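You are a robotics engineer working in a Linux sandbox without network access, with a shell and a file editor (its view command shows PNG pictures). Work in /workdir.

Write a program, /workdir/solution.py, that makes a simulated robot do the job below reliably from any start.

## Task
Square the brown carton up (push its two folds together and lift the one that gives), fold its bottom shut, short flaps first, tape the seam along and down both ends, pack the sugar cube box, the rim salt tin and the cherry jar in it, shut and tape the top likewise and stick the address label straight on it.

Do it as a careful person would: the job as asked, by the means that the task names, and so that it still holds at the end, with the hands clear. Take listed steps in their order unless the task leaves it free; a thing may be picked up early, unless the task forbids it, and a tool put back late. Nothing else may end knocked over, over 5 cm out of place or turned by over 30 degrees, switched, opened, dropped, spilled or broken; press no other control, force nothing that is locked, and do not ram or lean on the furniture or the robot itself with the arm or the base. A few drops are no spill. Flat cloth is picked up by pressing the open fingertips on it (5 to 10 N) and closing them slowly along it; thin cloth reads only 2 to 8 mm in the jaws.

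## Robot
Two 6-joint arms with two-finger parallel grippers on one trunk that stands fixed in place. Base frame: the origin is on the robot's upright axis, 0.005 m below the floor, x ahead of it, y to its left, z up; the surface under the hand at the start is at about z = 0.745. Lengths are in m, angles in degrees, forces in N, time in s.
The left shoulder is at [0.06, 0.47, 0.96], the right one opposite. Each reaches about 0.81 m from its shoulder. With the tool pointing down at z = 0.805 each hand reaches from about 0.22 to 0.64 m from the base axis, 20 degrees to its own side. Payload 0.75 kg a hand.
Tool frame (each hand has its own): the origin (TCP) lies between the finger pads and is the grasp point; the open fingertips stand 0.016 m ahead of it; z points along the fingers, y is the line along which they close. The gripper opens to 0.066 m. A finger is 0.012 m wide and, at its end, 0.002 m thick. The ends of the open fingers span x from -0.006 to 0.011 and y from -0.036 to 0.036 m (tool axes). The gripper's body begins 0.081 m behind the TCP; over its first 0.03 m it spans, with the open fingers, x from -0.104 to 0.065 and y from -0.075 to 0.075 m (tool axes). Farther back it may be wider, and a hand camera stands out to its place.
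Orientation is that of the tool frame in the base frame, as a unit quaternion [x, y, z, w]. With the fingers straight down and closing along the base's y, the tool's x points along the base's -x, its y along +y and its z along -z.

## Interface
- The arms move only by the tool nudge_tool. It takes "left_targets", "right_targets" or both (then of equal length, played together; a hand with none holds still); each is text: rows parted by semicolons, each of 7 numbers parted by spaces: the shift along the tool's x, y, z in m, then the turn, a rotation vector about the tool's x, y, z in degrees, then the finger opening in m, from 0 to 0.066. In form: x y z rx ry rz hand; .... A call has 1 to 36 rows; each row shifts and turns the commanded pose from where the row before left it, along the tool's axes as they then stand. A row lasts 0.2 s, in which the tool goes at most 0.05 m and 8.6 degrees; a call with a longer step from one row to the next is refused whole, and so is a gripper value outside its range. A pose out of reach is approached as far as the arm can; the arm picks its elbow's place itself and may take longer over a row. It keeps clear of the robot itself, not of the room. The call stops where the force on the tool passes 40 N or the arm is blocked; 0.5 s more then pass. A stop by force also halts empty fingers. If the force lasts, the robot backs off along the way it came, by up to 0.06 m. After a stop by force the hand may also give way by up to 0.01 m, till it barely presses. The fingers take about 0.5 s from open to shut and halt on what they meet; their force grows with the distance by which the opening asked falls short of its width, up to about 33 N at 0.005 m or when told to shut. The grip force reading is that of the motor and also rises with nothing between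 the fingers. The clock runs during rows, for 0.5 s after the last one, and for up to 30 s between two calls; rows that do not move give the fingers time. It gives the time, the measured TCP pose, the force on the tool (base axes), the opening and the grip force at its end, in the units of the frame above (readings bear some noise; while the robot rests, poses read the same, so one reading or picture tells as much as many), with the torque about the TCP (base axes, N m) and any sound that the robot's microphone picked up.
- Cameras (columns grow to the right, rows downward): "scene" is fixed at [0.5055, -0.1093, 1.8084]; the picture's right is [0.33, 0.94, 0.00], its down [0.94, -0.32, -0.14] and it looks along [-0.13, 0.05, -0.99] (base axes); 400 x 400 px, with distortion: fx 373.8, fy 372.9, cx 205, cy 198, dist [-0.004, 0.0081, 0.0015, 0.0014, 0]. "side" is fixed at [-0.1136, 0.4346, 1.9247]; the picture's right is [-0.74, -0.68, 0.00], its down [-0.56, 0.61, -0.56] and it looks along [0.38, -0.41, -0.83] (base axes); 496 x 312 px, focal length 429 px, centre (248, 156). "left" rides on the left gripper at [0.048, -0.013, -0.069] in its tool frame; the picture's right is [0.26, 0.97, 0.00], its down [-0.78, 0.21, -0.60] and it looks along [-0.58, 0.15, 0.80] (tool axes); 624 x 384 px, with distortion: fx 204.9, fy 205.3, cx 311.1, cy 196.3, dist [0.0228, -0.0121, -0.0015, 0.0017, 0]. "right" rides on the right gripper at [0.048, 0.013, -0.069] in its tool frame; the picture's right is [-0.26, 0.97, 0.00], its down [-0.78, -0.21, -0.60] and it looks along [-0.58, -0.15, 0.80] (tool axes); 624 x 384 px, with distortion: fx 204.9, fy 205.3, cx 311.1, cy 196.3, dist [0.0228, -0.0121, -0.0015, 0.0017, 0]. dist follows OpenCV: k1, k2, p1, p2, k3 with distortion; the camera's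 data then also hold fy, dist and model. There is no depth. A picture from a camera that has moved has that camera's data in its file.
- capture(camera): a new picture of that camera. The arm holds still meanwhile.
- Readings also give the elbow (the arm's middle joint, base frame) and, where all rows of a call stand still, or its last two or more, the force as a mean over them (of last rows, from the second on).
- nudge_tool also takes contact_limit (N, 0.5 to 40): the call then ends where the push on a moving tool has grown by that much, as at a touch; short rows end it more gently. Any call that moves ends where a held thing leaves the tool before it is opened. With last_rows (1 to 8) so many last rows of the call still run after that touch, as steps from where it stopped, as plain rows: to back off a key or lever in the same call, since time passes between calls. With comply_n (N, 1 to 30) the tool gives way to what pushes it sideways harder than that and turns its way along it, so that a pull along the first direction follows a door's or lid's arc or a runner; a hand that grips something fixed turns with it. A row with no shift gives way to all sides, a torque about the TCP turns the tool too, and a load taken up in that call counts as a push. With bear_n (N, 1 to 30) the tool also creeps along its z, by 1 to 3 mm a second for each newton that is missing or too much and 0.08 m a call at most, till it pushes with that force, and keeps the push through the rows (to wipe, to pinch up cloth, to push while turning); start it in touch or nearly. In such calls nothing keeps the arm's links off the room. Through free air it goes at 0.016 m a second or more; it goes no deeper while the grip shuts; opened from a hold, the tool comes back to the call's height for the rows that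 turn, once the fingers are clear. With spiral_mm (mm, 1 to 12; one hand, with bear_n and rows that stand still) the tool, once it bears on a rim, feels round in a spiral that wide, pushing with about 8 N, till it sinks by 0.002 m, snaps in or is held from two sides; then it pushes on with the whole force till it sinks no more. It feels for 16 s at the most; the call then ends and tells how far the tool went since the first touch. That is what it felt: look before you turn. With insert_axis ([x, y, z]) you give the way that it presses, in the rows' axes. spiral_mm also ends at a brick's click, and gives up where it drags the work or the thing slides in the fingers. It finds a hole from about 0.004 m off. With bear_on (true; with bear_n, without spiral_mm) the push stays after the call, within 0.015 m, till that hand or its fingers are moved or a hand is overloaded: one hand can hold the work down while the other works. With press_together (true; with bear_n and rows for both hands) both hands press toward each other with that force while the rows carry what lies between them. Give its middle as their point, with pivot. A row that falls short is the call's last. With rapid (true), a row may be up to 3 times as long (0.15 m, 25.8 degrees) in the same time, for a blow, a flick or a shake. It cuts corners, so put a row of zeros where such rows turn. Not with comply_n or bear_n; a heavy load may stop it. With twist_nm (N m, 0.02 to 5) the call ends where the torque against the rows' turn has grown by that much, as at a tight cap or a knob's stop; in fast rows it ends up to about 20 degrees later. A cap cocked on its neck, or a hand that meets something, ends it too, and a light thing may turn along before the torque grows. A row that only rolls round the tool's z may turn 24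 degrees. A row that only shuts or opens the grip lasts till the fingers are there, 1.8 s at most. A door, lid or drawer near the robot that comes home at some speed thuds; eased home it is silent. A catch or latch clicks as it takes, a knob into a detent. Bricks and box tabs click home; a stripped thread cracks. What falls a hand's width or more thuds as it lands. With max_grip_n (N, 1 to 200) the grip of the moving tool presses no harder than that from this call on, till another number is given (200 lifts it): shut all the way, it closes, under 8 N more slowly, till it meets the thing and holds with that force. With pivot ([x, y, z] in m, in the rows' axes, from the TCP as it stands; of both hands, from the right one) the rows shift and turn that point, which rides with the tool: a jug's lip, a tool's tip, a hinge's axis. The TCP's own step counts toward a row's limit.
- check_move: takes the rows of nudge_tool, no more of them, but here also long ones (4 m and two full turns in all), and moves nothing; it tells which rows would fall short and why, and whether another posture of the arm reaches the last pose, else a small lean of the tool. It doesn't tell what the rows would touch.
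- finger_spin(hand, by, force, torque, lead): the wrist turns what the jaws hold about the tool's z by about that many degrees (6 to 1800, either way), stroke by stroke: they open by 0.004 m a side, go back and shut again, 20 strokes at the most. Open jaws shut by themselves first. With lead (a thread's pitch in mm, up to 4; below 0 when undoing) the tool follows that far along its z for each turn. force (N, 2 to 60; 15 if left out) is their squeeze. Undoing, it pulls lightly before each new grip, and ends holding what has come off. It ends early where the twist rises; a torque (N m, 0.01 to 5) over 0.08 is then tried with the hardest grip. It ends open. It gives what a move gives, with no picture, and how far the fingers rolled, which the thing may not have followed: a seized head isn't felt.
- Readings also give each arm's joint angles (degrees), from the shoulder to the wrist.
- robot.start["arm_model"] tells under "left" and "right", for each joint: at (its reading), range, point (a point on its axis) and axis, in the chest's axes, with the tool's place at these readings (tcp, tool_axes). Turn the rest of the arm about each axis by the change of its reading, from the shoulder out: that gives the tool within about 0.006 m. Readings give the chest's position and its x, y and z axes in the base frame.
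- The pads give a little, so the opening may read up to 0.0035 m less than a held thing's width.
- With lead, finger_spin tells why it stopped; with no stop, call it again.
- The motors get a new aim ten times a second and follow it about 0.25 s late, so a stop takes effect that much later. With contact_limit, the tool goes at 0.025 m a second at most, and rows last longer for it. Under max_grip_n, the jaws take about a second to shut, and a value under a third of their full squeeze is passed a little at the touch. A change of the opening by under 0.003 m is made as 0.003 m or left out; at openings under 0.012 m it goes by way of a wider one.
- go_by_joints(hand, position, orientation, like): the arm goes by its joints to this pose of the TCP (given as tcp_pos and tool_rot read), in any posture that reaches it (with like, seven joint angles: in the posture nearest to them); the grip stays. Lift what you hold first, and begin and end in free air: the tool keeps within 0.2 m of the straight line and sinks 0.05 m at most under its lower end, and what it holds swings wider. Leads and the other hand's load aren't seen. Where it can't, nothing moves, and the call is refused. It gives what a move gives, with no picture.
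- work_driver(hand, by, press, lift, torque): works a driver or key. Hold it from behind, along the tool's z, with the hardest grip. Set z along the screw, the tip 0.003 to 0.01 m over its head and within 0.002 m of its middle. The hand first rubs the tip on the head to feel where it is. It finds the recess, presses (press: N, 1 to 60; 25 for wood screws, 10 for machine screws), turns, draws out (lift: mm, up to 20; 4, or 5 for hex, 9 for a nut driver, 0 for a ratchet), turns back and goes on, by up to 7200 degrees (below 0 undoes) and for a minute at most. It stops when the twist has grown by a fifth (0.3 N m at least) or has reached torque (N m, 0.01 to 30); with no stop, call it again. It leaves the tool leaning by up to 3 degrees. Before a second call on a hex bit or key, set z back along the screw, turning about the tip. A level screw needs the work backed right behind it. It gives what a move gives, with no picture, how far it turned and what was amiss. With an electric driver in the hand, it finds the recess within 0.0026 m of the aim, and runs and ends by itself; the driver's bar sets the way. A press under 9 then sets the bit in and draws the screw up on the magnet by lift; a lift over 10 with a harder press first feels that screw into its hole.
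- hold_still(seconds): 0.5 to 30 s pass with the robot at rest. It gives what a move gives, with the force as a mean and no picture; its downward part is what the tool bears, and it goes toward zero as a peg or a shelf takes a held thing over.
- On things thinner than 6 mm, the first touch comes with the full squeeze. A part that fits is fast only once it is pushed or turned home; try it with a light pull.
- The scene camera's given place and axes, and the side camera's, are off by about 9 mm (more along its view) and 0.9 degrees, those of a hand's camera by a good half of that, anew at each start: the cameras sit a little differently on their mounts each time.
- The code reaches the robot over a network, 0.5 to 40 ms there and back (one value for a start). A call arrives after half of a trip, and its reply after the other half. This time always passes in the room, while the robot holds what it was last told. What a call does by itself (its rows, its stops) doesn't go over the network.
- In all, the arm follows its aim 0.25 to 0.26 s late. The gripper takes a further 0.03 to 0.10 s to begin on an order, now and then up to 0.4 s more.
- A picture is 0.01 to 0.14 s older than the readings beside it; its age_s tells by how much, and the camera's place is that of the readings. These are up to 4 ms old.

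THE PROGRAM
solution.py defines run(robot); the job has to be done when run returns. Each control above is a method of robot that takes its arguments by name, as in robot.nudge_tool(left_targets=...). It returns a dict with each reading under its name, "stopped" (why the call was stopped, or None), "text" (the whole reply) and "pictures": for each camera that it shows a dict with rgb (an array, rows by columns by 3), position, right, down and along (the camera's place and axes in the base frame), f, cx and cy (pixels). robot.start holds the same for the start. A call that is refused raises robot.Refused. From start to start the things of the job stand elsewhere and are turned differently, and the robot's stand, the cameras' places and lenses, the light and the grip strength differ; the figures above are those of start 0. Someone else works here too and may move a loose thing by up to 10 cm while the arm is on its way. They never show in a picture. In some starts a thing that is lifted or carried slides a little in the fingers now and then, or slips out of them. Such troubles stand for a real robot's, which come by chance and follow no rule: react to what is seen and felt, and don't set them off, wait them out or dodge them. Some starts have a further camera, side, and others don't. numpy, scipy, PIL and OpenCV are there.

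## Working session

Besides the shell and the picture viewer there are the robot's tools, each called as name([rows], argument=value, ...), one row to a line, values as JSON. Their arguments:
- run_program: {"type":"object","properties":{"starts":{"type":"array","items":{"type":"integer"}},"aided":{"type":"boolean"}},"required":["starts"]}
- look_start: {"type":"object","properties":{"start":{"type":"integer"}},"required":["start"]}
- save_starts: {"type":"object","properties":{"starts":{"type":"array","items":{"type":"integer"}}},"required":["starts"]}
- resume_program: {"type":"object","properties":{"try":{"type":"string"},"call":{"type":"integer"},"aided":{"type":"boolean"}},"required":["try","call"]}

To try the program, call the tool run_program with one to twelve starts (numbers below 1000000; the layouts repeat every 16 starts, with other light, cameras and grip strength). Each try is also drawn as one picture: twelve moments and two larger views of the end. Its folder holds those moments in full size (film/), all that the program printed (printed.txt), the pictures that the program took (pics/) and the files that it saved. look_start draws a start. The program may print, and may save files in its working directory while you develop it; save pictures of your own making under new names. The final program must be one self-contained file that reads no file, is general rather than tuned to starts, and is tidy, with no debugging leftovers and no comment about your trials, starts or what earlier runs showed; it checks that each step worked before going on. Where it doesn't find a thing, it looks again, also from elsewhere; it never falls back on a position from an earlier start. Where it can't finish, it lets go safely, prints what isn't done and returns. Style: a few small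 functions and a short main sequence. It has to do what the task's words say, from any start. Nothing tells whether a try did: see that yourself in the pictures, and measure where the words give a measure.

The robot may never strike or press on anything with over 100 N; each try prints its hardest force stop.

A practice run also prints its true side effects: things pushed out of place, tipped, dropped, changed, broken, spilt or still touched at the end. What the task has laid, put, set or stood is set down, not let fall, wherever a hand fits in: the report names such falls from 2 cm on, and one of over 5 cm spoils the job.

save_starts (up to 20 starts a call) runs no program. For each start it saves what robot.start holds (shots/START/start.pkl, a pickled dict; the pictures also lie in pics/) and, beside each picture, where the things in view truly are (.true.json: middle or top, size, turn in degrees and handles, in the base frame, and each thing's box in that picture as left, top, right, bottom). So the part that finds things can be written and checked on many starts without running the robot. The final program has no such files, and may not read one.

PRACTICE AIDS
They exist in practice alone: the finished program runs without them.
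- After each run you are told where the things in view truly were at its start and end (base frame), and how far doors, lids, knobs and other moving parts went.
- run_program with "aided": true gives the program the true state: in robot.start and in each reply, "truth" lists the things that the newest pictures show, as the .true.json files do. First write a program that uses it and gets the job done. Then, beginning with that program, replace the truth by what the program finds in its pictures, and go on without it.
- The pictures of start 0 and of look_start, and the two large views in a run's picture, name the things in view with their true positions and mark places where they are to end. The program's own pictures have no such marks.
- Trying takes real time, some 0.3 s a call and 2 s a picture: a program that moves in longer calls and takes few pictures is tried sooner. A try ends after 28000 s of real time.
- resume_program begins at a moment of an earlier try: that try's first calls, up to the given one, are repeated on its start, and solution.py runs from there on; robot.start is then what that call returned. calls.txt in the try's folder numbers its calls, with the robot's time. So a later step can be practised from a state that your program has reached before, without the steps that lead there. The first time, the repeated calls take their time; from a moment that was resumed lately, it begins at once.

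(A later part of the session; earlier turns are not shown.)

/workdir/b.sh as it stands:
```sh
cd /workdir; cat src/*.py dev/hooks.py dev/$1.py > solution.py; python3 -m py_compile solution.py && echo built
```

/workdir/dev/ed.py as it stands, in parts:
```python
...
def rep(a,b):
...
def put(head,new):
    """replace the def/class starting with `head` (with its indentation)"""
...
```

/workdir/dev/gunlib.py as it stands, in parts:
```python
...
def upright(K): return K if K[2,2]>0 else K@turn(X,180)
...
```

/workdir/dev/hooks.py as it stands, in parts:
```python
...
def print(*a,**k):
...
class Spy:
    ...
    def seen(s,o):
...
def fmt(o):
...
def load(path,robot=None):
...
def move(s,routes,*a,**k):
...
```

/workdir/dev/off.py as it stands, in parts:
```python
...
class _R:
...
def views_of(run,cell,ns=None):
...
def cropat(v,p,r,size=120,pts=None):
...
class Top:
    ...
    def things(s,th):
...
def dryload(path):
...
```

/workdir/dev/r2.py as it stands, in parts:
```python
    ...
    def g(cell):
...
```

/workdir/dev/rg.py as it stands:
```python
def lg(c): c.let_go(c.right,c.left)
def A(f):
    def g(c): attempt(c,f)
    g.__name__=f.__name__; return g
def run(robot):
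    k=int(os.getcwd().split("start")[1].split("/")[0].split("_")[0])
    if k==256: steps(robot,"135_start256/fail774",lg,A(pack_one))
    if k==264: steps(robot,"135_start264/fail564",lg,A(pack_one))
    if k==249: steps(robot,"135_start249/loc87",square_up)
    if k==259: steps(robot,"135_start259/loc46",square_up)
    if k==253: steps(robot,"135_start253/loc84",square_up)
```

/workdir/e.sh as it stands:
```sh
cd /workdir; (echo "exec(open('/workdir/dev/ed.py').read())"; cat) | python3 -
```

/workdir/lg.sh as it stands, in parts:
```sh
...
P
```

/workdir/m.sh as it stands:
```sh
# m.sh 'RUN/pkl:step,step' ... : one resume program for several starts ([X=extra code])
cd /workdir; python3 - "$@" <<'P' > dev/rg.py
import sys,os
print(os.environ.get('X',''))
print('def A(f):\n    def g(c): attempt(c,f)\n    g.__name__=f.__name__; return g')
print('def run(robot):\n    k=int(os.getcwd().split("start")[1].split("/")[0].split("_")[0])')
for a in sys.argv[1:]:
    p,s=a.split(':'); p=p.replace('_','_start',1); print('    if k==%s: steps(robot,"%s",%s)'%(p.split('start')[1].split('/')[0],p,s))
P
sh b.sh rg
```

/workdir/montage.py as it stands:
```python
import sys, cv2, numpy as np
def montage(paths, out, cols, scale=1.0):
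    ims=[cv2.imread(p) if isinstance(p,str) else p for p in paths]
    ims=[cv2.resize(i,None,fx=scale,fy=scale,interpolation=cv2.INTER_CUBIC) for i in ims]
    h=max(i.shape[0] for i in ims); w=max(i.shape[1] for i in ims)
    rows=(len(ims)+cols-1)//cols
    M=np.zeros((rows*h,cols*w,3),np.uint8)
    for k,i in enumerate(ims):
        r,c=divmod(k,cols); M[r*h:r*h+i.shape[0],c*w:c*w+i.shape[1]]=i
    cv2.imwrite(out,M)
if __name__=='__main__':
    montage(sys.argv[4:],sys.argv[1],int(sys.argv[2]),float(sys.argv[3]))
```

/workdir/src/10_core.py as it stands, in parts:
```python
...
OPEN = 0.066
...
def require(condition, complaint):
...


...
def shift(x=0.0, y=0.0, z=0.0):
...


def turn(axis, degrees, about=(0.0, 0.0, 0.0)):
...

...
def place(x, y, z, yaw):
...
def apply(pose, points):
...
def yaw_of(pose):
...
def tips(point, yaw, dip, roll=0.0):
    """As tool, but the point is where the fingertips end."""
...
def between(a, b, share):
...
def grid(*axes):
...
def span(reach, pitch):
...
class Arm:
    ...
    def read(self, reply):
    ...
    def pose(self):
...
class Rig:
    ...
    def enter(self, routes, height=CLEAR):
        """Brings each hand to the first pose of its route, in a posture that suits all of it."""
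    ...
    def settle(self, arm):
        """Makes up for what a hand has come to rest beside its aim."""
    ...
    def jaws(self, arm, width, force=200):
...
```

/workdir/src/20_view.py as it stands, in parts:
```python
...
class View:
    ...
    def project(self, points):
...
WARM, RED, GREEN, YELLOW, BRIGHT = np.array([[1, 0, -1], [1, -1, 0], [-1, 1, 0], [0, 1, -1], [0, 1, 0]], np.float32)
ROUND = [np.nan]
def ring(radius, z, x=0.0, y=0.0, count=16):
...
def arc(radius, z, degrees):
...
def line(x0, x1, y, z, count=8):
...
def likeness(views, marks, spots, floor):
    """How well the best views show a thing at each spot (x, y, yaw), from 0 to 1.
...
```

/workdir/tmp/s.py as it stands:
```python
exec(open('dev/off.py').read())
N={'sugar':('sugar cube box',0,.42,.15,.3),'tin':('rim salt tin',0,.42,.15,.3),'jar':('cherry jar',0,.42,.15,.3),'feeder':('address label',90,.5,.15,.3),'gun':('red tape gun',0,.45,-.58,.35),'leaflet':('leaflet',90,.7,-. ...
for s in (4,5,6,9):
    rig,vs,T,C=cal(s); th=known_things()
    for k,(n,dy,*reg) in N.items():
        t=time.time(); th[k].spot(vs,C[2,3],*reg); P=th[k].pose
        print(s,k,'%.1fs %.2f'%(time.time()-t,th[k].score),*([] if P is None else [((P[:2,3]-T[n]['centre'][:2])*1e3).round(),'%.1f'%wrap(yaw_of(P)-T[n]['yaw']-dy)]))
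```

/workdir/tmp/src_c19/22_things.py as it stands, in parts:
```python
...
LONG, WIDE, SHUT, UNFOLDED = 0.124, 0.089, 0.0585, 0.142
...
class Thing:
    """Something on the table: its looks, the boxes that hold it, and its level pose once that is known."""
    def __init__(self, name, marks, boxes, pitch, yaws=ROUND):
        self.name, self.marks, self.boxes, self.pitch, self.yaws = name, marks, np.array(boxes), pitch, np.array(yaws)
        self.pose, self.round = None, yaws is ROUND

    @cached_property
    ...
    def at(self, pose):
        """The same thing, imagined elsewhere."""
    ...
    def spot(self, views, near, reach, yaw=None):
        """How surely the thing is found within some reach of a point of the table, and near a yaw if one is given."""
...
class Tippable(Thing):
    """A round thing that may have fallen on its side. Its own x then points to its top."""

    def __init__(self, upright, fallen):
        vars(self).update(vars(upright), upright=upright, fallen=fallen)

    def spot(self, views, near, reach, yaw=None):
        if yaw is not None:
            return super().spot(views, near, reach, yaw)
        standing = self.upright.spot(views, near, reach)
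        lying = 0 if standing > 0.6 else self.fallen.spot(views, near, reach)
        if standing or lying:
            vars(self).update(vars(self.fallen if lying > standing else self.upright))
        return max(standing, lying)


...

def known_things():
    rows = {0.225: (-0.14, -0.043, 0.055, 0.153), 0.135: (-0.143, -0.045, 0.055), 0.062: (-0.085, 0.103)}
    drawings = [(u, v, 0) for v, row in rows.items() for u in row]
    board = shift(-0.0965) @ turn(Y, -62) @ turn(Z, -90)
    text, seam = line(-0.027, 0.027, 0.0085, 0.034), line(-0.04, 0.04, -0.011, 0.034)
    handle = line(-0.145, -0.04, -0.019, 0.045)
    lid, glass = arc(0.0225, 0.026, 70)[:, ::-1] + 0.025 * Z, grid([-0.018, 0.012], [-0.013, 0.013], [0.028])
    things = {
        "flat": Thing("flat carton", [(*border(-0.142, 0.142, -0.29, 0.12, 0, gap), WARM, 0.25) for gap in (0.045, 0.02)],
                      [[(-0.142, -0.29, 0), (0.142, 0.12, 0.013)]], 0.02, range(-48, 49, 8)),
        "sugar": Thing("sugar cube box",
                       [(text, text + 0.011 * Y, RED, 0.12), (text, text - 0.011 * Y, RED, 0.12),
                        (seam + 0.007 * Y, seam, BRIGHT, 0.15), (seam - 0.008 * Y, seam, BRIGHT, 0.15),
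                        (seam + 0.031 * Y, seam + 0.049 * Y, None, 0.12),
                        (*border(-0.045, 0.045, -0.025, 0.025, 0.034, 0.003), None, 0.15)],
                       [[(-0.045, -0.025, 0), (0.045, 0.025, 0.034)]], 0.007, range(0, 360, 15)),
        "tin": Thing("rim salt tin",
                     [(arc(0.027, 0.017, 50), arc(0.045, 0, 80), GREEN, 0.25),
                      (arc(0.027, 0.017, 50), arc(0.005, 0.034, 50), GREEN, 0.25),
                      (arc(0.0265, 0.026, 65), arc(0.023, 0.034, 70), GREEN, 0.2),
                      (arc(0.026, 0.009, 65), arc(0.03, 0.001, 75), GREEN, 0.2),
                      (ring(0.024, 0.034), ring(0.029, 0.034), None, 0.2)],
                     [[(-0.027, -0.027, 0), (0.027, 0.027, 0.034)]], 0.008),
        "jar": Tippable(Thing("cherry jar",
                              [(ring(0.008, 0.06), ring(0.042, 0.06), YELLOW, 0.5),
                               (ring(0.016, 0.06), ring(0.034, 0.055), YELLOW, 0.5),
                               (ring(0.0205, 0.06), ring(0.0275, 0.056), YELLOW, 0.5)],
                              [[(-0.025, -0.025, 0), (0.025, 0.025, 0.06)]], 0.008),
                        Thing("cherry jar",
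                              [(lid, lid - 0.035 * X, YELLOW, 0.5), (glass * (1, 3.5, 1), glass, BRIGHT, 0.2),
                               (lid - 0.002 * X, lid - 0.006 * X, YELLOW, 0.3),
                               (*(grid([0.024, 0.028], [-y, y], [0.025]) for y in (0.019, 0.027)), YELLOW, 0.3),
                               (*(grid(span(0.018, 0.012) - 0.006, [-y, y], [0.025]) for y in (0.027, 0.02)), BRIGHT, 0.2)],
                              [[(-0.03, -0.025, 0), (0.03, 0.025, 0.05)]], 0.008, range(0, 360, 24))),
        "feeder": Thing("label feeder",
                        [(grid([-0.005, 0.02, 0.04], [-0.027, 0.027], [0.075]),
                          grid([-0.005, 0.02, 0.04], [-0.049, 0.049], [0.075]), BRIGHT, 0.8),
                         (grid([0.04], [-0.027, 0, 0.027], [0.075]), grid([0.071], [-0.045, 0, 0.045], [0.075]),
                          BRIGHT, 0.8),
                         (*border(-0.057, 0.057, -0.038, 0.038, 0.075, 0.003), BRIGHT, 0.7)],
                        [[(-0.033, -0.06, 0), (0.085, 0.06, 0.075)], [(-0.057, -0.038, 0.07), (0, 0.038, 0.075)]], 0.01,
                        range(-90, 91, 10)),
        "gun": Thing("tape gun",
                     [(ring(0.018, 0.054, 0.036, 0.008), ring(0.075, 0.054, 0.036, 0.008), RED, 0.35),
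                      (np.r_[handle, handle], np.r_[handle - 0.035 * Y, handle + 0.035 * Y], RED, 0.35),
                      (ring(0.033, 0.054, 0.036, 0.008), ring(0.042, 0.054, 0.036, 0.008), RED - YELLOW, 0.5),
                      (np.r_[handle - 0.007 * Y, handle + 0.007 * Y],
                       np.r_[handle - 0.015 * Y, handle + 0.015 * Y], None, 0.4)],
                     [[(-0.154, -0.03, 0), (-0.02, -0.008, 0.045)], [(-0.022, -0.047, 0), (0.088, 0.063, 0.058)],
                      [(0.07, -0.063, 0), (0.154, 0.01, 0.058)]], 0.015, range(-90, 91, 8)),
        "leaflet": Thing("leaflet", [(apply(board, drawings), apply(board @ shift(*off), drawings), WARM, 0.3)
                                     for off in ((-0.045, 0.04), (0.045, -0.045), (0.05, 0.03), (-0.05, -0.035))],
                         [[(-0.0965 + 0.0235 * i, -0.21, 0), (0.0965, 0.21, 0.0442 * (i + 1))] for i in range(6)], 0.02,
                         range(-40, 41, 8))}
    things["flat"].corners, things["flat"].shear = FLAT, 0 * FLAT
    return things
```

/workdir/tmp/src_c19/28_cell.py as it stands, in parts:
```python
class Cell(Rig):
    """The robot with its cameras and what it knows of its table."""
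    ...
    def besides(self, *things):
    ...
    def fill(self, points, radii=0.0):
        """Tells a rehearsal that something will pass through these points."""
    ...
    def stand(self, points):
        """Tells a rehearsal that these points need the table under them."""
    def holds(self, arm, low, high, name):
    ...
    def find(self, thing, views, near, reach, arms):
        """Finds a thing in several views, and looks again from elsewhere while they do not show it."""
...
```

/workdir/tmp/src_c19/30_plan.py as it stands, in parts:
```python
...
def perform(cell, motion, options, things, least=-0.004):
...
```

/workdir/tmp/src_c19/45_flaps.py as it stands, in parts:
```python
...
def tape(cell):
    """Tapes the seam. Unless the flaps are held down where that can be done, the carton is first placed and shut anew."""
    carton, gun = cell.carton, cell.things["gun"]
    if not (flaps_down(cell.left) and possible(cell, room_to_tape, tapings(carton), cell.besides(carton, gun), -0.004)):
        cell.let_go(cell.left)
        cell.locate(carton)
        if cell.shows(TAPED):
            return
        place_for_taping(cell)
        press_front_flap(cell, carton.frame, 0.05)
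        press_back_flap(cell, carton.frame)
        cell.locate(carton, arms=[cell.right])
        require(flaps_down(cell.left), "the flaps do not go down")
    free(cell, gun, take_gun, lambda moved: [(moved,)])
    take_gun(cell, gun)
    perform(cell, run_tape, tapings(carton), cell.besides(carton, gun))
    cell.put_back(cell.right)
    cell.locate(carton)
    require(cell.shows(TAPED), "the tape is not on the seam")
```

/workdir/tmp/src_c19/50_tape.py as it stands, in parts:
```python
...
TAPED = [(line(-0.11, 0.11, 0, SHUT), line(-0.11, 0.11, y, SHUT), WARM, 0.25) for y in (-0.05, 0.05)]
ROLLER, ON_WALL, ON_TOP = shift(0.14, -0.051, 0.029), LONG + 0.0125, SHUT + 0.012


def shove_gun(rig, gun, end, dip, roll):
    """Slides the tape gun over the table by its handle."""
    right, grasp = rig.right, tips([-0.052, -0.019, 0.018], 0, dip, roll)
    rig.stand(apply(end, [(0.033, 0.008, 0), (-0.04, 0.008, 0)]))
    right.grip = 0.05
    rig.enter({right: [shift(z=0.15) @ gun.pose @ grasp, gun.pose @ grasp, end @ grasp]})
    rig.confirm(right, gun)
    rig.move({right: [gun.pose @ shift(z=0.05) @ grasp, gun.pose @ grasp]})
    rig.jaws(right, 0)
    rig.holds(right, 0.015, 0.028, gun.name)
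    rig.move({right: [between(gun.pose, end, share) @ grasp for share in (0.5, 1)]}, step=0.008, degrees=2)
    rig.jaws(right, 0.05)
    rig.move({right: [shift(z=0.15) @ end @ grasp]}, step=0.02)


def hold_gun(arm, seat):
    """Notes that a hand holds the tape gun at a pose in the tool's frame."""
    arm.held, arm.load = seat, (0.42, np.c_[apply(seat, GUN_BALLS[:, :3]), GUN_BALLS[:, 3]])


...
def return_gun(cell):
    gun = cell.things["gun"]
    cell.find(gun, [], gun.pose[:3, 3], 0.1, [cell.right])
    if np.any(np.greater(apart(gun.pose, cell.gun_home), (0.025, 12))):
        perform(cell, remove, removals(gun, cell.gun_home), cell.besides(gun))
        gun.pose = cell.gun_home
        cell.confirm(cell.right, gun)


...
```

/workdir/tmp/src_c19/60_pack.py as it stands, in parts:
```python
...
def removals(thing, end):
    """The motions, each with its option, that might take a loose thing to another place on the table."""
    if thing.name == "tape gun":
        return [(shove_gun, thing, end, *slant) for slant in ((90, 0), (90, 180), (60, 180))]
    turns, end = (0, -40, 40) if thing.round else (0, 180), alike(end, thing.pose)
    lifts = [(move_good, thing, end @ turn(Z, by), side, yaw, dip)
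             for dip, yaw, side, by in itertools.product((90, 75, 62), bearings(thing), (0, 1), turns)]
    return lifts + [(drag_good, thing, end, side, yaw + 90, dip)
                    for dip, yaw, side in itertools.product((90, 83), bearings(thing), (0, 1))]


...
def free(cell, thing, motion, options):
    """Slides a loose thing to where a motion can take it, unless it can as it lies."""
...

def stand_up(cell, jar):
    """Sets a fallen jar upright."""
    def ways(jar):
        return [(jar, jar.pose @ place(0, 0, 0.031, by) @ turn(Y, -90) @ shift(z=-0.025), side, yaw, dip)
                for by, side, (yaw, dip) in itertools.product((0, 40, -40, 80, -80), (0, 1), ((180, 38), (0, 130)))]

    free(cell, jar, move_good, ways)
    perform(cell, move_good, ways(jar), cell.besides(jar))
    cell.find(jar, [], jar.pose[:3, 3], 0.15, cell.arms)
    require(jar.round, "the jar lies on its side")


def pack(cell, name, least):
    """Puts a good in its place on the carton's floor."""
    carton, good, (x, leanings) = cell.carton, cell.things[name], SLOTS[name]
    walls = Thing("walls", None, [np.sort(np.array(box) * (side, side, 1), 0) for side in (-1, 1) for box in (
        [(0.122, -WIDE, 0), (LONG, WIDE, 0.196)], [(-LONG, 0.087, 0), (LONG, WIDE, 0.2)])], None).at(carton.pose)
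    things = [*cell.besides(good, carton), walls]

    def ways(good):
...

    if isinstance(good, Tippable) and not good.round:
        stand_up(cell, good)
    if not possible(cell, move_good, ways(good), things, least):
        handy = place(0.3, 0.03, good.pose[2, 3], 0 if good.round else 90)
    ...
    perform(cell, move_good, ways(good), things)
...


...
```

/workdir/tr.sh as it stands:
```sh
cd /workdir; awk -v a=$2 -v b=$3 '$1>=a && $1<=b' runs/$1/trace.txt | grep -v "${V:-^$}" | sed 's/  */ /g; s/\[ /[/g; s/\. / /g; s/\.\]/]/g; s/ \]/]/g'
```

View /workdir/tmp/a.png

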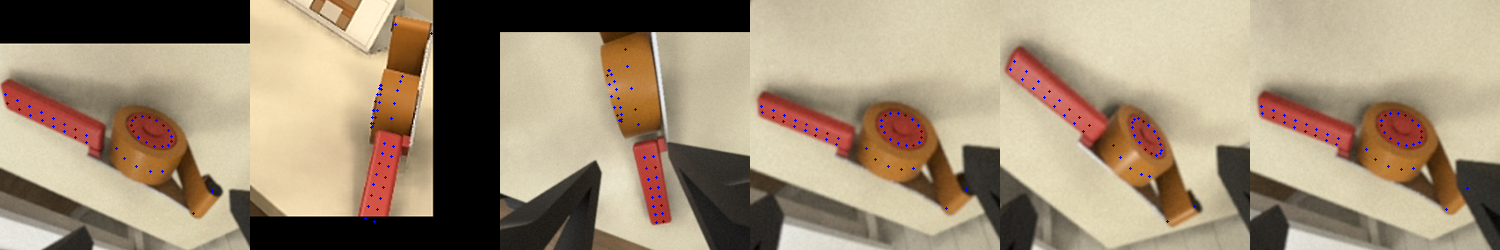

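```bash
cd /workdir; sh e.sh <<'E'
rep("""        self.pose, self.round = None, yaws is ROUND
""","""        self.pose, self.round, self.tipped = None, yaws is ROUND, False
""")
rep('''    """A round thing that may have fallen on its side. Its own x then points to its top."""

    def __init__(self, upright, fallen):
        vars(self).update(vars(upright), upright=upright, fallen=fallen)
''','''    """A thing that takes on other looks and another shape when it is found tipped over."""

    def __init__(self, upright, fallen):
        vars(self).update(vars(upright), upright=upright, fallen=fallen)
        fallen.tipped = True
''')
rep("""    handle = line(-0.145, -0.04, -0.019, 0.045)
    lid, glass = arc(0.0225, 0.026, 70)[:, ::-1] + 0.025 * Z, grid([-0.018, 0.012], [-0.013, 0.013], [0.028])
""","")
s=open('src/22_things.py').read()
a=s.index('        "jar": Tippable('); b=s.index('        "feeder": Thing(')
rep(s[a:b],'        "jar": cherry_jar(),\n')
a=s.index('        "gun": Thing('); b=s.index('        "leaflet": Thing(')
rep(s[a:b],'        "gun": tape_gun(),\n')
rep("def known_things():",'''def cherry_jar():
    """The jar as it stands, and as it lies with its lid toward x."""
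    lid, glass = arc(0.0225, 0.026, 70)[:, ::-1] + 0.025 * Z, grid([-0.018, 0.012], [-0.013, 0.013], [0.028])
    standing = [(ring(0.008, 0.06), ring(0.042, 0.06), YELLOW, 0.5), (ring(0.016, 0.06), ring(0.034, 0.055), YELLOW, 0.5),
                (ring(0.0205, 0.06), ring(0.0275, 0.056), YELLOW, 0.5)]
    lying = [(lid, lid - 0.035 * X, YELLOW, 0.5), (glass * (1, 3.5, 1), glass, BRIGHT, 0.2),
             (lid - 0.002 * X, lid - 0.006 * X, YELLOW, 0.3),
             (*(grid([0.024, 0.028], [-y, y], [0.025]) for y in (0.019, 0.027)), YELLOW, 0.3),
             (*(grid(span(0.018, 0.012) - 0.006, [-y, y], [0.025]) for y in (0.027, 0.02)), BRIGHT, 0.2)]
    return Tippable(Thing("cherry jar", standing, [[(-0.025, -0.025, 0), (0.025, 0.025, 0.06)]], 0.008),
                    Thing("cherry jar", lying, [[(-0.03, -0.025, 0), (0.03, 0.025, 0.05)]], 0.008, range(0, 360, 24)))


def tape_gun():
    """The tape gun as it lies on its plate, and as it stands on the rim of its roll and the end of its handle."""
    def sides(points, y):
        return np.r_[points - y * Y, points + y * Y]

    tip = shift(0.033, -0.019, 0.055) @ turn(Y, -22) @ turn(X, -90) @ shift(-0.033, -0.008, -0.029)
    core, hub, roll, beyond = (ring(radius, 0.054, 0.036, 0.008) for radius in (0.018, 0.033, 0.042, 0.075))
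    handle, ridge = line(-0.145, -0.04, -0.019, 0.045), apply(tip, line(-0.145, -0.04, -0.03, 0.029))
    rim = apply(tip, ring(0.05, 0.029, 0.036, 0.008)[10:15])
    flat = [(core, beyond, RED, 0.35), (sides(handle, 0), sides(handle, 0.035), RED, 0.35), (hub, roll, RED - YELLOW, 0.5),
            (sides(handle, 0.007), sides(handle, 0.015), None, 0.4)]
    on_rim = [(sides(ridge, 0), sides(ridge, 0.045), RED, 0.35), (sides(rim, 0), sides(rim + 0.027 * Y, 0.072), WARM, 0.5),
              (np.r_[apply(tip, hub), ridge - 0.011 * Y], np.r_[apply(tip, roll), ridge - 0.022 * Y], RED - YELLOW, 0.4)]
    flat_boxes = [[(-0.154, -0.03, 0), (-0.02, -0.008, 0.045)], [(-0.022, -0.047, 0), (0.088, 0.063, 0.058)],
                  [(0.07, -0.063, 0), (0.154, 0.01, 0.058)]]
    return Tippable(Thing("tape gun", flat, flat_boxes, 0.015, range(-90, 91, 8)),
                    Thing("tape gun", on_rim, [[(-0.155, -0.048, 0), (0.13, 0.01, 0.165)]], 0.015, range(-90, 91, 8)))


def known_things():''')
rep("""    rig.holds(right, 0.015, 0.028, gun.name)
    rig.move({right: [between(""","""    rig.holds(right, 0.015, 0.038, gun.name)
    rig.move({right: [between(""")
rep("    right.grip = 0.05\n    rig.enter({right: [shift(z=0.15) @ gun.pose @ grasp","    right.grip = opening = OPEN if gun.tipped else 0.05\n    rig.enter({right: [shift(z=0.15) @ gun.pose @ grasp")
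rep("    rig.jaws(right, 0.05)\n    rig.move({right: [shift(z=0.15) @ end","    rig.jaws(right, opening)\n    rig.move({right: [shift(z=0.15) @ end")
rep("def hold_gun(arm, seat):",'''def topple_gun(rig, gun, yaw, dip):
    """Tips the tape gun from the rim of its roll back on its plate."""
    right, bed = rig.right, apply(gun.pose, ring(0.055, 0.03, 0.033, -0.103))
    push = [gun.pose @ tips([0.033, y, z], yaw, dip) for y, z in ((0.035, 0.17), (0.035, 0.092), (-0.055, 0.092))]
    rig.stand([bed.mean(0)])
    rig.fill(bed)
    right.grip = 0.0
    rig.enter({right: push})
    rig.move({right: [*push, shift(z=0.08) @ push[-1]]}, step=0.005)


def lay_gun_flat(cell, gun):
    put_right(cell, gun, topple_gun, lambda moved: itertools.product([moved], (0, -45, -90), (80, 60, 40)), [cell.right])


def hold_gun(arm, seat):''')
rep("""    cell.find(gun, [], gun.pose[:3, 3], 0.1, [cell.right])
""","""    cell.find(gun, [], gun.pose[:3, 3], 0.1, [cell.right])
    lay_gun_flat(cell, gun)
""")
rep("""    free(cell, gun, take_gun, lambda moved: [(moved,)])
""","""    lay_gun_flat(cell, gun)
    free(cell, gun, take_gun, lambda moved: [(moved,)])
""")
put("def stand_up(",'''def put_right(cell, thing, motion, options, arms):
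    """Brings a thing that has tipped over back the right way up."""
    if thing.tipped:
        free(cell, thing, motion, options)
        perform(cell, motion, options(thing), cell.besides(thing))
        cell.find(thing, [], thing.pose[:3, 3], 0.15, arms)
        require(not thing.tipped, "the %s has tipped over" % thing.name)


def raisings(jar):
    """The options of move_good that set a fallen jar upright."""
    return [(jar, jar.pose @ place(0, 0, 0.031, by) @ turn(Y, -90) @ shift(z=-0.025), side, yaw, dip)
            for by, side, (yaw, dip) in itertools.product((0, 40, -40, 80, -80), (0, 1), ((180, 38), (0, 130)))]
''')
rep("""    if isinstance(good, Tippable) and not good.round:
        stand_up(cell, good)
""","""    put_right(cell, good, move_good, raisings, cell.arms)
""")
E
grep -n "def load" -A22 dev/hooks.py | cut -c1-220; cat g.sh | cut -c1-300
```

```text
124:def load(path,robot=None):
125-    n,cams,cell=_U(open('/workdir/runs/'+path+'.pkl','rb')).load(); CAMS[:]=cams; cell.robot=robot
126-    if robot: robot.n=n
127-    c=cell.carton; cell.views=[]; cell.daring=0
128-    for a in cell.arms:
129-        if not a.load[0]: a.load=NO_LOAD
130-    if isinstance(c,Carton): cell.carton=Carton(c.pose,c.roll,*c.ends); cell.carton.skew=c.skew
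131-    k=int(path.split('start')[1].split('/')[0]); TB=pickle.load(open('/workdir/dev/tables.pkl','rb'))
132-    if int(path[:3])<116: cell.table=TB.get(k,TB[k%16])
133-    fresh={t.name:t for t in known_things().values()}
134-    for a in cell.arms: a.cargo=getattr(a,'cargo',None)
135-    if 'jar' in cell.things and not isinstance(cell.things['jar'],Tippable): cell.things['jar']=fresh['cherry jar'].at(cell.things['jar'].pose)
136-    for t in cell.besides():
137-        if t.name in fresh and not isinstance(t,Tippable): t.marks,t.boxes,t.yaws,t.round=fresh[t.name].marks,fresh[t.name].boxes,fresh[t.name].yaws,fresh[t.name].round
138-    return cell
139-T0=time.time()
140-def steps(robot,path,*todo):
141-    cell=begin(robot,path)
142-    try:
143-        for f in todo: f(cell); save(cell,'%s%d'%(f.__name__.strip('<>'),cell.robot.n))
144-    except Failed as e: print('FAILED',e,[f.name for f in traceback.extract_tb(e.__traceback__)][1:]); peek(cell); save(cell,'fail')
145-def begin(robot,path=None):
146-    spy=Spy(robot); SPY[:]=[spy]
# g.sh path 'step,step' [extra code]
cd /workdir; printf '%b\ndef go(c):\n    for f in (%s,): f(c)\ndef run(robot): steps(robot,"%s",%s)\n' "$3" "$2" "$1" "$2" > dev/rg.py; if [ -n "$DRY" ]; then sh d.sh rg $1; else sh b.sh rg; fi
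```

```bash
cd /workdir; sh e.sh <<'E'
rep("""            vars(self).update(vars(self.fallen if lying > standing else self.upright))
""","""            seen = self.fallen if lying > standing else self.upright
            vars(self).update(vars(seen), points=seen.points)
""")
rep("""    if 'jar' in cell.things and not isinstance(cell.things['jar'],Tippable): cell.things['jar']=fresh['cherry jar'].at(cell.things['jar'].pose)
""","""    for k_,t in list(cell.things.items()):
        if not hasattr(t,'tipped'):
            cell.things[k_]=fresh[t.name].at(t.pose)
            for a in cell.arms:
                if a.cargo is t: a.cargo=cell.things[k_]
""")
E
cat > tmp/a.py <<'E'
exec(open('dev/off.py').read())
c=dryload('142_start277/fail337'); g=c.things['gun']; z=c.gun_home[2,3]
vs=views_of('142_start277',c,[347,348,360,366,373,397,415]); [v.settle() for v in vs]
print(g.spot(vs[:2],np.array([.63,-.66,z]),.2),g.tipped,fmt(g.pose)); P=g.pose
for v in vs: g.spot([v],P[:3,3],.06,yaw_of(P))
g.pose=P
try: lay_gun_flat(c,g)
except Failed as e: print(e)
for run,k in (('135_start254',14),):
    c2=Cell(_R(k)); v2=views_of(run,c2,range(891,920)); print(c2.things['gun'].spot(v2,np.array([.36,-.55,.745]),.2))
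E
python3 tmp/a.py
```

```text
  spot gun 0.37 (0.520 -0.657 41)
  spot gun 0.75 (0.523 -0.664 40)
0.7459546725479567 True (0.523 -0.664 40)
  spot gun 0.97 (0.524 -0.664 38)
  spot gun 0.63 (0.532 -0.642 47)
  spot gun 0.69 (0.526 -0.670 37)
  spot gun 0.97 (0.524 -0.665 38)
  spot gun 0.92 (0.523 -0.665 38)
  spot gun 0.98 (0.523 -0.665 38)
  spot gun 0.67 (0.525 -0.669 37)
 ?topple_gun 0s [gun(0.523 -0.664 40) 0 80] ;topple_gun 0s [gun(0.523 -0.664 40) 0 80] ; the tape gun has tipped over
  spot gun 0.03 NO
  spot gun 0.05 NO
0.0
```

```bash
cd /workdir; X='def rec(c): recover(c,[c.right])' sh m.sh 142_277/fail337:rec,'A(tape)','A(return_gun)'
```

```text
built
```

resume_program(try="142_start277", call=337, aided=true)

```text
start 277: the program ran to its end; ended at 925 s after 198 calls; force stops 4, the hardest at 40 N; side effects: none; picture: runs/144_start277/film.png
truly, at the start (base frame, m): brown carton middle [0.485, -0.222, 0.733], turned -89.0 degrees; sugar cube box middle [0.289, -0.013, 0.748], turned -69.0 degrees; brown carton inside top [0.436, -0.223, 0.819], turned -89.0 degrees; rim salt tin middle [0.437, 0.182, 0.748], turned 88.0 degrees; cherry jar middle [0.337, 0.171, 0.761], turned -63.0 degrees; address label middle [0.566, 0.072, 0.806], turned -69.0 degrees; brown carton left bottom flap middle [0.389, -0.189, 0.739], turned to 0.0 degrees (shut 90.0, open 0.0); brown carton front bottom flap middle [0.386, -0.224, 0.733], turned to 0.0 degrees (shut 90.0, open 0.0); brown carton left wall middle [0.484, -0.187, 0.739], turned to 2.0 degrees (shut 90.0, open 0.0); label feeder middle [0.59, 0.082, 0.768], turned -69.0 degrees; brown carton back bottom flap middle [0.39, -0.394, 0.742], turned to 0.0 degrees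 (shut 90.0, open 0.0); brown carton left top flap middle [0.579, -0.185, 0.739], turned to 0.0 degrees (shut 90.0, open 0.0); brown carton right bottom flap middle [0.395, -0.429, 0.736], turned to -0.0 degrees (shut 90.0, open 0.0); brown carton back wall middle [0.489, -0.392, 0.742], turned to 178.0 degrees (shut 90.0, open 0.0); brown carton front top flap middle [0.584, -0.22, 0.733], turned to 0.0 degrees (shut 90.0, open 0.0); brown carton right wall middle [0.49, -0.427, 0.736], turned to 2.0 degrees (shut 90.0, open 0.0)
truly, at the end (base frame, m): brown carton middle [0.336, -0.244, 0.872], turned -43.0 degrees; sugar cube box middle [0.286, -0.002, 0.748], turned -67.0 degrees; brown carton inside top [0.395, -0.181, 0.922], turned -43.0 degrees; rim salt tin middle [0.437, 0.182, 0.748], turned 88.0 degrees; cherry jar middle [0.337, 0.171, 0.761], turned -63.0 degrees; address label middle [0.566, 0.072, 0.806], turned -69.0 degrees; red tape gun middle [0.661, -0.63, 0.76], turned 27.0 degrees; brown carton left bottom flap middle [0.337, -0.125, 0.924], turned to 90.0 degrees (shut 90.0, open 0.0); brown carton left wall middle [0.305, -0.096, 0.872], turned to 91.3 degrees (shut 90.0, open 0.0); brown carton back bottom flap middle [0.422, -0.146, 0.928], turned to 90.3 degrees (shut 90.0, open 0.0); brown carton front bottom flap middle [0.365, -0.212, 0.928], turned to 90.2 degrees (shut 90.0, open 0.0); brown carton back wall middle [0.452, -0.115, 0.872], turned to 88.7 degrees (shut 90.0, open 0.0); brown carton right bottom flap middle [0.45, -0.234, 0.924], turned to 90.0 degrees (shut 90.0, open 0.0); brown carton left top flap middle [0.305, -0.096, 0.777], turned to 0.0 degrees (shut 90.0, open 0.0); brown carton back top flap middle [0.451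, -0.115, 0.773], turned to 0.5 degrees (shut 90.0, open 0.0); brown carton right wall middle [0.483, -0.262, 0.872], turned to 91.3 degrees (shut 90.0, open 0.0)
truly, parts that move: brown carton left bottom flap turns from 90 (shut) to 0 (open) degrees: 0 at the start, 0 to 109.8 on the way, 90 at the end; brown carton front bottom flap turns from 90 (shut) to 0 (open) degrees: 0 at the start, 0 to 90.3 on the way, 90.2 at the end; brown carton left wall turns from 90 (shut) to 0 (open) degrees: 2 at the start, 2 to 135 on the way, 91.3 at the end; brown carton back bottom flap turns from 90 (shut) to 0 (open) degrees: 0 at the start, 0 to 90.3 on the way, 90.3 at the end; brown carton left top flap turns from 90 (shut) to 0 (open) degrees: 0 at the start, 0 to 0 on the way, 0 at the end; brown carton right bottom flap turns from 90 (shut) to 0 (open) degrees: -0 at the start, -0 to 107.3 on the way, 90 at the end; brown carton back wall turns from 90 (shut) to 0 (open) degrees: 178 at the start, 45 to 178 on the way, 88.7 at the end; brown carton front top flap turns from 90 (shut) to 0 (open) degrees: 0 at the start, 0 to 1.7 on the way, 1.2 at the end
```

```bash
cd /workdir; W=220 sh lg.sh 144_277 | grep -v "run_ta " | cut -c1-220; cat > tmp/a.py <<'E'
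exec(open('dev/off.py').read())
c=load('142_start277/fail337',_R())
vs=[v for v in views_of('144_start277',c) if v.camera.name=='right']; p=np.array([.58,-.67,.78])
vs=[v for v in vs if np.all(np.abs(v.project(np.array([p]))[0]-v.camera.centre)<v.camera.centre*.9)]; print([v.n for v in vs])
ims=[cropat(v,p,.22,240) for v in vs][:6]
cv2.imwrite('tmp/a.png',np.hstack(ims))
E
python3 tmp/a.py
```

```text
#340 nudge_tool stopped in row 4 (right hand): the held thing left the tool; the commanded pose is now the measured one
spot gun .39 (.544 -.699 41) [-3 7] -9
spot gun .64 (.537 -.690 47) [-10 16] -3
#362 LOC (.400 -.177 -44) moved (-.000 .001 -0) skew -3 hits [142] err [-2 -7 -3] yaw .1 roll -0 tilt -.0 th 92 fl 89 89 90 90 | 0 ? 1 0
=rec362 t 573
?room_to_tape 0s [(.400 -.177 -44) 118 0] room 15; ?topple_gun 0s [gun(.537 -.690 47) 0 80] room 12; plan topple_gun 0s room 12 [gun(.537 -.690 47) 0 80]
spot gun .34 (.593 -.730 27) [1 17] -12
spot gun .45 (.585 -.728 36) [-7 19] -3
#385 LOC (.399 -.179 -44) moved (.000 -.002 0) skew -3 hits [138] err [-2 -5 -3] yaw .0 roll -0 tilt -.0 th 92 fl 89 89 90 90 | 0 ? 1 0
?room_to_tape 0s [(.399 -.179 -44) 118 0] room 15; ?topple_gun 0s no; plan move_it_away 0s room 15 [(.585 -.668 36)]
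plan remove 0s room 15 [shove_gun gun(.585 -.728 36) (.585 -.668 36) 60 180]
spot gun .70 (.593 -.734 34) [1 13] -5
plan topple_gun 0s room 15 [gun(.585 -.668 36) 0 60]
spot gun .32 (.633 -.728 22) [5 12] -12
spot gun .48 (.621 -.720 31) [-7 20] -3
#420 LOC (.399 -.178 -44) moved (-.000 .001 0) skew -3 hits [137] err [-2 -6 -3] yaw -.1 roll 0 tilt .0 th 92 fl 89 89 90 90 | 0 ? 1 0
?room_to_tape 0s [(.399 -.178 -44) 118 0] room 15; ?topple_gun 0s no; plan move_it_away 0s room 15 [(.621 -.660 31)]
plan remove 0s room 15 [shove_gun gun(.621 -.720 31) (.621 -.660 31) 60 180]
spot gun .69 (.619 -.719 36) [-9 21] 2
plan topple_gun 0s room 15 [gun(.621 -.660 31) 0 40]
spot gun .61 (.660 -.644 29) [3 4] -0
?take_gun 0s [gun(.660 -.644 29)] room 15; spot gun .96 (.661 -.645 29) [4 3] 0
#457 gun believed [4 - 16] -17.3 true [- -1 12] in -1.1 out -18.1 w 21.8
plan run_tape 0s room 15 [(.399 -.178 -44) 118 0]
#458 nudge_tool stopped in row 4 (right hand): the force on the tool passed its limit at 40 N (the readings are from after the stop); the commanded pose is now the measured one
#474 gun believed [4 - 11] -19.5 true [7 -2 12] in -1.7 out -19.7 w 21.7
#516 LOC (.400 -.177 -43) moved (-.000 .001 1) skew -2 hits [212] err [-2 -6 -3] yaw -.3 roll 0 tilt -.0 th 91 fl 90 90 90 90 | 0 ? 1 0
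shows .98
=tape516 t 896
spot gun .47 (.679 -.644 27) [5 4] -0
spot gun .35 (.648 -.622 45) [-26 26] 18
plan remove 0s room 15 [shove_gun gun(.679 -.644 27) (.664 -.624 28) 60 180]
spot gun .96 (.678 -.647 27) [4 1] 0
spot gun .96 (.666 -.628 27) [5 2] 0
=return_gun535 t 925
[354, 373, 390, 408, 426, 444, 450, 456, 522, 528, 535]
```

View /workdir/tmp/a.png

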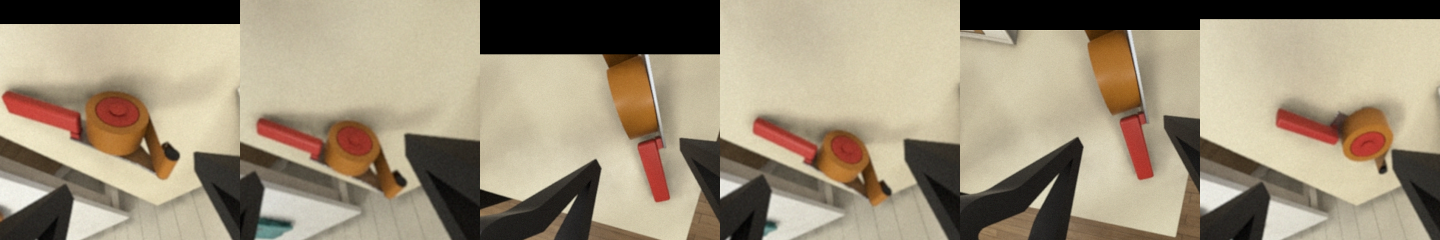

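```bash
cd /workdir; sh e.sh <<'E'
s=open('src/50_tape.py').read()
a=s.index('def topple_gun('); b=s.index('def hold_gun(')
rep(s[a:b],'''def topplings(gun):
    """The options of shove_gun that lean a tape gun on its rim so far that it settles on its plate."""
    leaning = gun.pose @ shift(y=0.06) @ turn(X, 48, (0, -0.048, 0))
    return [(gun, leaning, dip, roll) for dip, roll in SHOVES]


''')
rep("""*slant) for slant in ((90, 0), (90, 180), (60, 180))]""","""dip, roll) for dip, roll in SHOVES]""")
rep("""ROLLER, ON_WALL, ON_TOP = shift(0.14, -0.051, 0.029), LONG + 0.0125, SHUT + 0.012
""","""ROLLER, ON_WALL, ON_TOP = shift(0.14, -0.051, 0.029), LONG + 0.0125, SHUT + 0.012
SHOVES = (90, 0), (90, 180), (60, 180)
""")
rep("shift(z=0.15) @ end @ grasp]}, step=0.02)","end @ shift(z=0.15) @ grasp]}, step=0.015)")
rep("""    cell.find(gun, [], gun.pose[:3, 3], 0.1, [cell.right])
    lay_gun_flat(cell, gun)
""","""    cell.find(gun, [], gun.pose[:3, 3], 0.1, [cell.right])
    put_right(cell, gun, shove_gun, topplings, [cell.right])
""")
rep("""    lay_gun_flat(cell, gun)
""","""    put_right(cell, gun, shove_gun, topplings, [cell.right])
""")
E
cat > tmp/a.py <<'E'
exec(open('dev/off.py').read())
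for p in ((.523,-.664,40),(.62,-.72,31),(.35,-.55,0),(.3,-.6,-20),(.45,-.6,20),(.7,-.6,10)):
    c=dryload('142_start277/fail337'); g=c.things['gun']; z=c.gun_home[2,3]
    vars(g).update(vars(g.fallen),points=g.fallen.points); g.pose=place(p[0],p[1],z,p[2])
    try: put_right(c, g, shove_gun, topplings, [c.right])
    except Failed as e: print(e)
c=load('144_start277/tape516',_R()); g=c.things['gun']
vs=views_of('144_start277',c,[522,523,444,445]); sp=np.array([[.679,-.644,27]])
print([(v.n,round(float(likeness([v],g.marks,sp if v.n>500 else np.array([[.66,-.644,29]]),z)[0]),2)) for v in vs])
E
python3 tmp/a.py | cut -c1-250
```

```text
 ?shove_gun 0s no;move_it_away 0s [(0.523 -0.664 10)] ; remove 0s [shove_gun gun(0.523 -0.664 40) (0.523 -0.664 10) 90 0] ; shove_gun 0s [gun(0.523 -0.664 10) (0.515 -0.621 10) 60 180] ; the tape gun has tipped over
 ?shove_gun 0s no;move_it_away 0s [(0.590 -0.690 1)] ; remove 0s [shove_gun gun(0.620 -0.720 31) (0.590 -0.690 1) 60 180] ; shove_gun 0s [gun(0.590 -0.690 1) (0.589 -0.646 1) 60 180] ; the tape gun has tipped over
 ?shove_gun 0s no;move_it_away 0s [(0.410 -0.550 0)] ; remove 0s [shove_gun gun(0.350 -0.550 0) (0.410 -0.550 0) 90 180] ; shove_gun 0s [gun(0.410 -0.550 0) (0.410 -0.506 0) 90 0] ; the tape gun has tipped over
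 ?shove_gun 0s no;NO move_it_away [(0.300 -0.600 -20)] remove=-85 shove_gun=-64 table=-55 base/box=-29
there is no room to move it away
 ?shove_gun 0s [gun(0.450 -0.600 20) (0.435 -0.559 20) 60 180] ;shove_gun 0s [gun(0.450 -0.600 20) (0.435 -0.559 20) 60 180] ; the tape gun has tipped over
 ?shove_gun 0s no;move_it_away 0s [(0.640 -0.570 10)] ; remove 0s [shove_gun gun(0.700 -0.600 10) (0.640 -0.570 10) 60 180] ; shove_gun 0s [gun(0.640 -0.570 10) (0.632 -0.527 10) 60 180] ; the tape gun has tipped over
[(444, 0.92), (445, 0.29), (522, 0.95), (523, 0.0)]
```

```bash
cd /workdir; X='def rec(c): recover(c,[c.right])' sh m.sh 142_277/fail337:rec,'A(return_gun)'
```

```text
built
```

resume_program(try="142_start277", call=337, aided=true)

```text
start 277: the program ran to its end; ended at 838 s after 213 calls; force stops 5, the hardest at 43 N; side effects: none; picture: runs/145_start277/film.png
truly, at the start (base frame, m): brown carton middle [0.485, -0.222, 0.733], turned -89.0 degrees; sugar cube box middle [0.289, -0.013, 0.748], turned -69.0 degrees; brown carton inside top [0.436, -0.223, 0.819], turned -89.0 degrees; rim salt tin middle [0.437, 0.182, 0.748], turned 88.0 degrees; cherry jar middle [0.337, 0.171, 0.761], turned -63.0 degrees; address label middle [0.566, 0.072, 0.806], turned -69.0 degrees; brown carton left bottom flap middle [0.389, -0.189, 0.739], turned to 0.0 degrees (shut 90.0, open 0.0); brown carton front bottom flap middle [0.386, -0.224, 0.733], turned to 0.0 degrees (shut 90.0, open 0.0); brown carton left wall middle [0.484, -0.187, 0.739], turned to 2.0 degrees (shut 90.0, open 0.0); label feeder middle [0.59, 0.082, 0.768], turned -69.0 degrees; brown carton back bottom flap middle [0.39, -0.394, 0.742], turned to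 0.0 degrees (shut 90.0, open 0.0); brown carton left top flap middle [0.579, -0.185, 0.739], turned to 0.0 degrees (shut 90.0, open 0.0); brown carton right bottom flap middle [0.395, -0.429, 0.736], turned to -0.0 degrees (shut 90.0, open 0.0); brown carton back wall middle [0.489, -0.392, 0.742], turned to 178.0 degrees (shut 90.0, open 0.0); brown carton front top flap middle [0.584, -0.22, 0.733], turned to 0.0 degrees (shut 90.0, open 0.0); brown carton right wall middle [0.49, -0.427, 0.736], turned to 2.0 degrees (shut 90.0, open 0.0)
truly, at the end (base frame, m): brown carton middle [0.335, -0.244, 0.872], turned -44.0 degrees; sugar cube box middle [0.286, -0.002, 0.748], turned -67.0 degrees; brown carton inside top [0.396, -0.182, 0.922], turned -44.0 degrees; rim salt tin middle [0.437, 0.182, 0.748], turned 88.0 degrees; cherry jar middle [0.337, 0.171, 0.761], turned -63.0 degrees; address label middle [0.566, 0.072, 0.806], turned -69.0 degrees; brown carton left bottom flap middle [0.338, -0.124, 0.925], turned to 88.8 degrees (shut 90.0, open 0.0); brown carton back bottom flap middle [0.428, -0.14, 0.954], turned to 52.8 degrees (shut 90.0, open 0.0); brown carton left wall middle [0.306, -0.095, 0.872], turned to 91.8 degrees (shut 90.0, open 0.0); brown carton front bottom flap middle [0.359, -0.22, 0.954], turned to 52.8 degrees (shut 90.0, open 0.0); brown carton back wall middle [0.452, -0.115, 0.872], turned to 88.2 degrees (shut 90.0, open 0.0); brown carton right bottom flap middle [0.449, -0.236, 0.925], turned to 88.8 degrees (shut 90.0, open 0.0); brown carton left top flap middle [0.306, -0.095, 0.777], turned to 0.0 degrees (shut 90.0, open 0.0); brown carton right wall middle [0.481, -0.264, 0.872], turned to 91.8 degrees (shut 90.0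, open 0.0); brown carton back top flap middle [0.451, -0.116, 0.773], turned to 0.5 degrees (shut 90.0, open 0.0); brown carton front top flap middle [0.336, -0.244, 0.773], turned to 1.4 degrees (shut 90.0, open 0.0)
truly, parts that move: brown carton left bottom flap turns from 90 (shut) to 0 (open) degrees: 0 at the start, 0 to 89.8 on the way, 88.8 at the end; brown carton front bottom flap turns from 90 (shut) to 0 (open) degrees: 0 at the start, 0 to 90 on the way, 52.8 at the end; brown carton left wall turns from 90 (shut) to 0 (open) degrees: 2 at the start, 2 to 92.1 on the way, 91.8 at the end; brown carton back bottom flap turns from 90 (shut) to 0 (open) degrees: 0 at the start, 0 to 90 on the way, 52.8 at the end; brown carton left top flap turns from 90 (shut) to 0 (open) degrees: 0 at the start, 0 to 0 on the way, 0 at the end; brown carton right bottom flap turns from 90 (shut) to 0 (open) degrees: -0 at the start, -0 to 89.8 on the way, 88.8 at the end; brown carton back wall turns from 90 (shut) to 0 (open) degrees: 178 at the start, 87.9 to 178 on the way, 88.2 at the end; brown carton front top flap turns from 90 (shut) to 0 (open) degrees: 0 at the start, 0 to 1.7 on the way, 1.4 at the end
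```

```bash
cd /workdir; W=220 sh lg.sh 145_277 | grep -v "run_ta \| LOC " | sed 's/: the force on.*//' | cut -c1-220; sh tr.sh 145_start277 360 460 | grep -v "rise\|swing\|descend" | cut -c1-130 | sed 's/l\[[^w]*w[0-9.]* //' | head -40
```

```text
#340 nudge_tool stopped in row 4 (right hand): the held thing left the tool; the commanded pose is now the measured one
spot gun .23 NO
spot gun .26 NO
spot gun .33 (.529 -.555 22) [-108 75] -10
spot gun .38 (.619 -.439 43) [-18 191] 11
=rec369 t 583
spot gun .32 (.503 -.546 24) [-134 84] -8
spot gun .27 NO
plan remove 0s room 15 [shove_gun gun(.503 -.546 24) (.664 -.624 28) 60 180]
spot gun .41 (.500 -.552 30) [10 -4] -19
#382 nudge_tool stopped in row 18 (right hand)
#386 nudge_tool stopped in row 3 (right hand)
#390 nudge_tool stopped in row 3 (right hand)
#394 nudge_tool stopped in row 3 (right hand)
#400 nudge_tool stopped in row 1 (right hand)
spot gun .39 (.500 -.551 19) [8 -1] -28
spot gun .41 (.433 -.489 70) [-59 61] 23
?shove_gun 0s no; plan move_it_away 0s room 11 [(.433 -.429 70)]
plan remove 0s room 15 [shove_gun gun(.433 -.489 70) (.433 -.429 70) 90 0]
spot gun .43 (.461 -.496 57) [-31 54] 10
spot gun .35 (.501 -.549 20) [9 1] -27
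spot gun .34 (.444 -.478 70) [-48 72] 23
spot gun .39 (.502 -.549 19) [10 1] -28
spot gun .41 (.426 -.499 69) [-66 51] 22
?shove_gun 0s no; plan move_it_away 0s room 14 [(.426 -.439 69)]
plan remove 0s room 15 [shove_gun gun(.426 -.499 69) (.426 -.439 69) 90 0]
spot gun .44 (.459 -.495 57) [-33 55] 10
spot gun .34 (.498 -.551 20) [6 -1] -27
spot gun .34 (.441 -.479 70) [-51 71] 23
spot gun .39 (.501 -.549 19) [9 1] -28
spot gun .41 (.432 -.489 71) [-60 61] 24
?shove_gun 0s no; plan move_it_away 1s room 8 [(.432 -.429 71)]
plan remove 0s room 15 [shove_gun gun(.432 -.489 71) (.432 -.429 71) 90 0]
spot gun .42 (.461 -.497 56) [-31 53] 9
spot gun .34 (.500 -.550 20) [8 ] -27
spot gun .34 (.444 -.478 70) [-48 72] 23
spot gun .39 (.500 -.549 19) [8 1] -28
spot gun .42 (.425 -.498 68) [-67 52] 21
?shove_gun 0s no; plan move_it_away 0s room 12 [(.425 -.468 68)]
plan remove 0s room 15 [shove_gun gun(.425 -.498 68) (.425 -.468 68) 90 0]
spot gun .47 (.452 -.507 57) [-40 43] 10
spot gun .32 (.498 -.554 23) [6 -4] -24
spot gun .34 (.432 -.491 69) [-60 59] 22
FAILED the tape gun has been moved ['g', 'attempt', 'return_gun', 'put_right', 'free', 'move_away', 'perform', 'remove', 'shove_gun', 'confirm']
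#550 err [-2 -5 -3] yaw -1.6 roll 0 tilt -.0 th 92 fl 88 88 52 52 | 0 ? 1 0
=fail t 837
399 shove_gun r[468 -604 790] e[10.9 -5.6 24.4] f[-10 1 36] w49.9
405 jaws r[468 -601 786] e[11.2 -2.8 20.1] f[-4 2 30] w0.0
406 jaws r[469 -605 787] e[11.6 -7.4 21] f[-6 3 29] w19.4
407 let_go r[444 -605 802] e[-0.1 0.5 0.2] f[12 -6 -10] w20.0
410 jaws r[442 -380 1165] e[-2.1 2.3 4.9] f[7 -4 2] w20.0
411 let_go r[442 -380 1165] e[-2.1 2.3 4.9] f[7 -3 1] w20.0
442 jaws r[279 -481 1061] e[-1.3 0 -2.2] f[1 2 6] w66.0
443 let_go r[269 -482 1103] e[-2.4 -1 2.2] f[2 1 -9] w66.0
446 jaws l[300 12 1097] e[-0.3 0.7 -2.3] f[1 0 6] w66.0
447 let_go l[294 24 1135] e[0 1 -0.7] f[1 -2 -8] w66.0
```

```bash
cd /workdir; cat > tmp/a.py <<'E'
exec(open('dev/off.py').read())
c=load('142_start277/fail337',_R())
vs=[v for v in views_of('145_start277',c)]; p=np.array([.5,-.55,.77])
vs=[v for v in vs if np.all(np.abs(v.project(np.array([p]))[0]-v.camera.centre)<v.camera.centre*.95)]; print([(v.n,v.camera.name[0]) for v in vs][:14])
ims=[cropat(v,p,.2,240) for v in vs if v.camera.name=='right' or v.n<352][:6]
cv2.imwrite('tmp/a.png',np.hstack(ims))
E
python3 tmp/a.py
```

```text
[(355, 's'), (361, 'r'), (362, 's'), (368, 'r'), (369, 's'), (375, 'r'), (376, 's'), (381, 'r'), (420, 'r'), (421, 'l'), (422, 's'), (428, 'r'), (429, 's'), (434, 'r')]
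```

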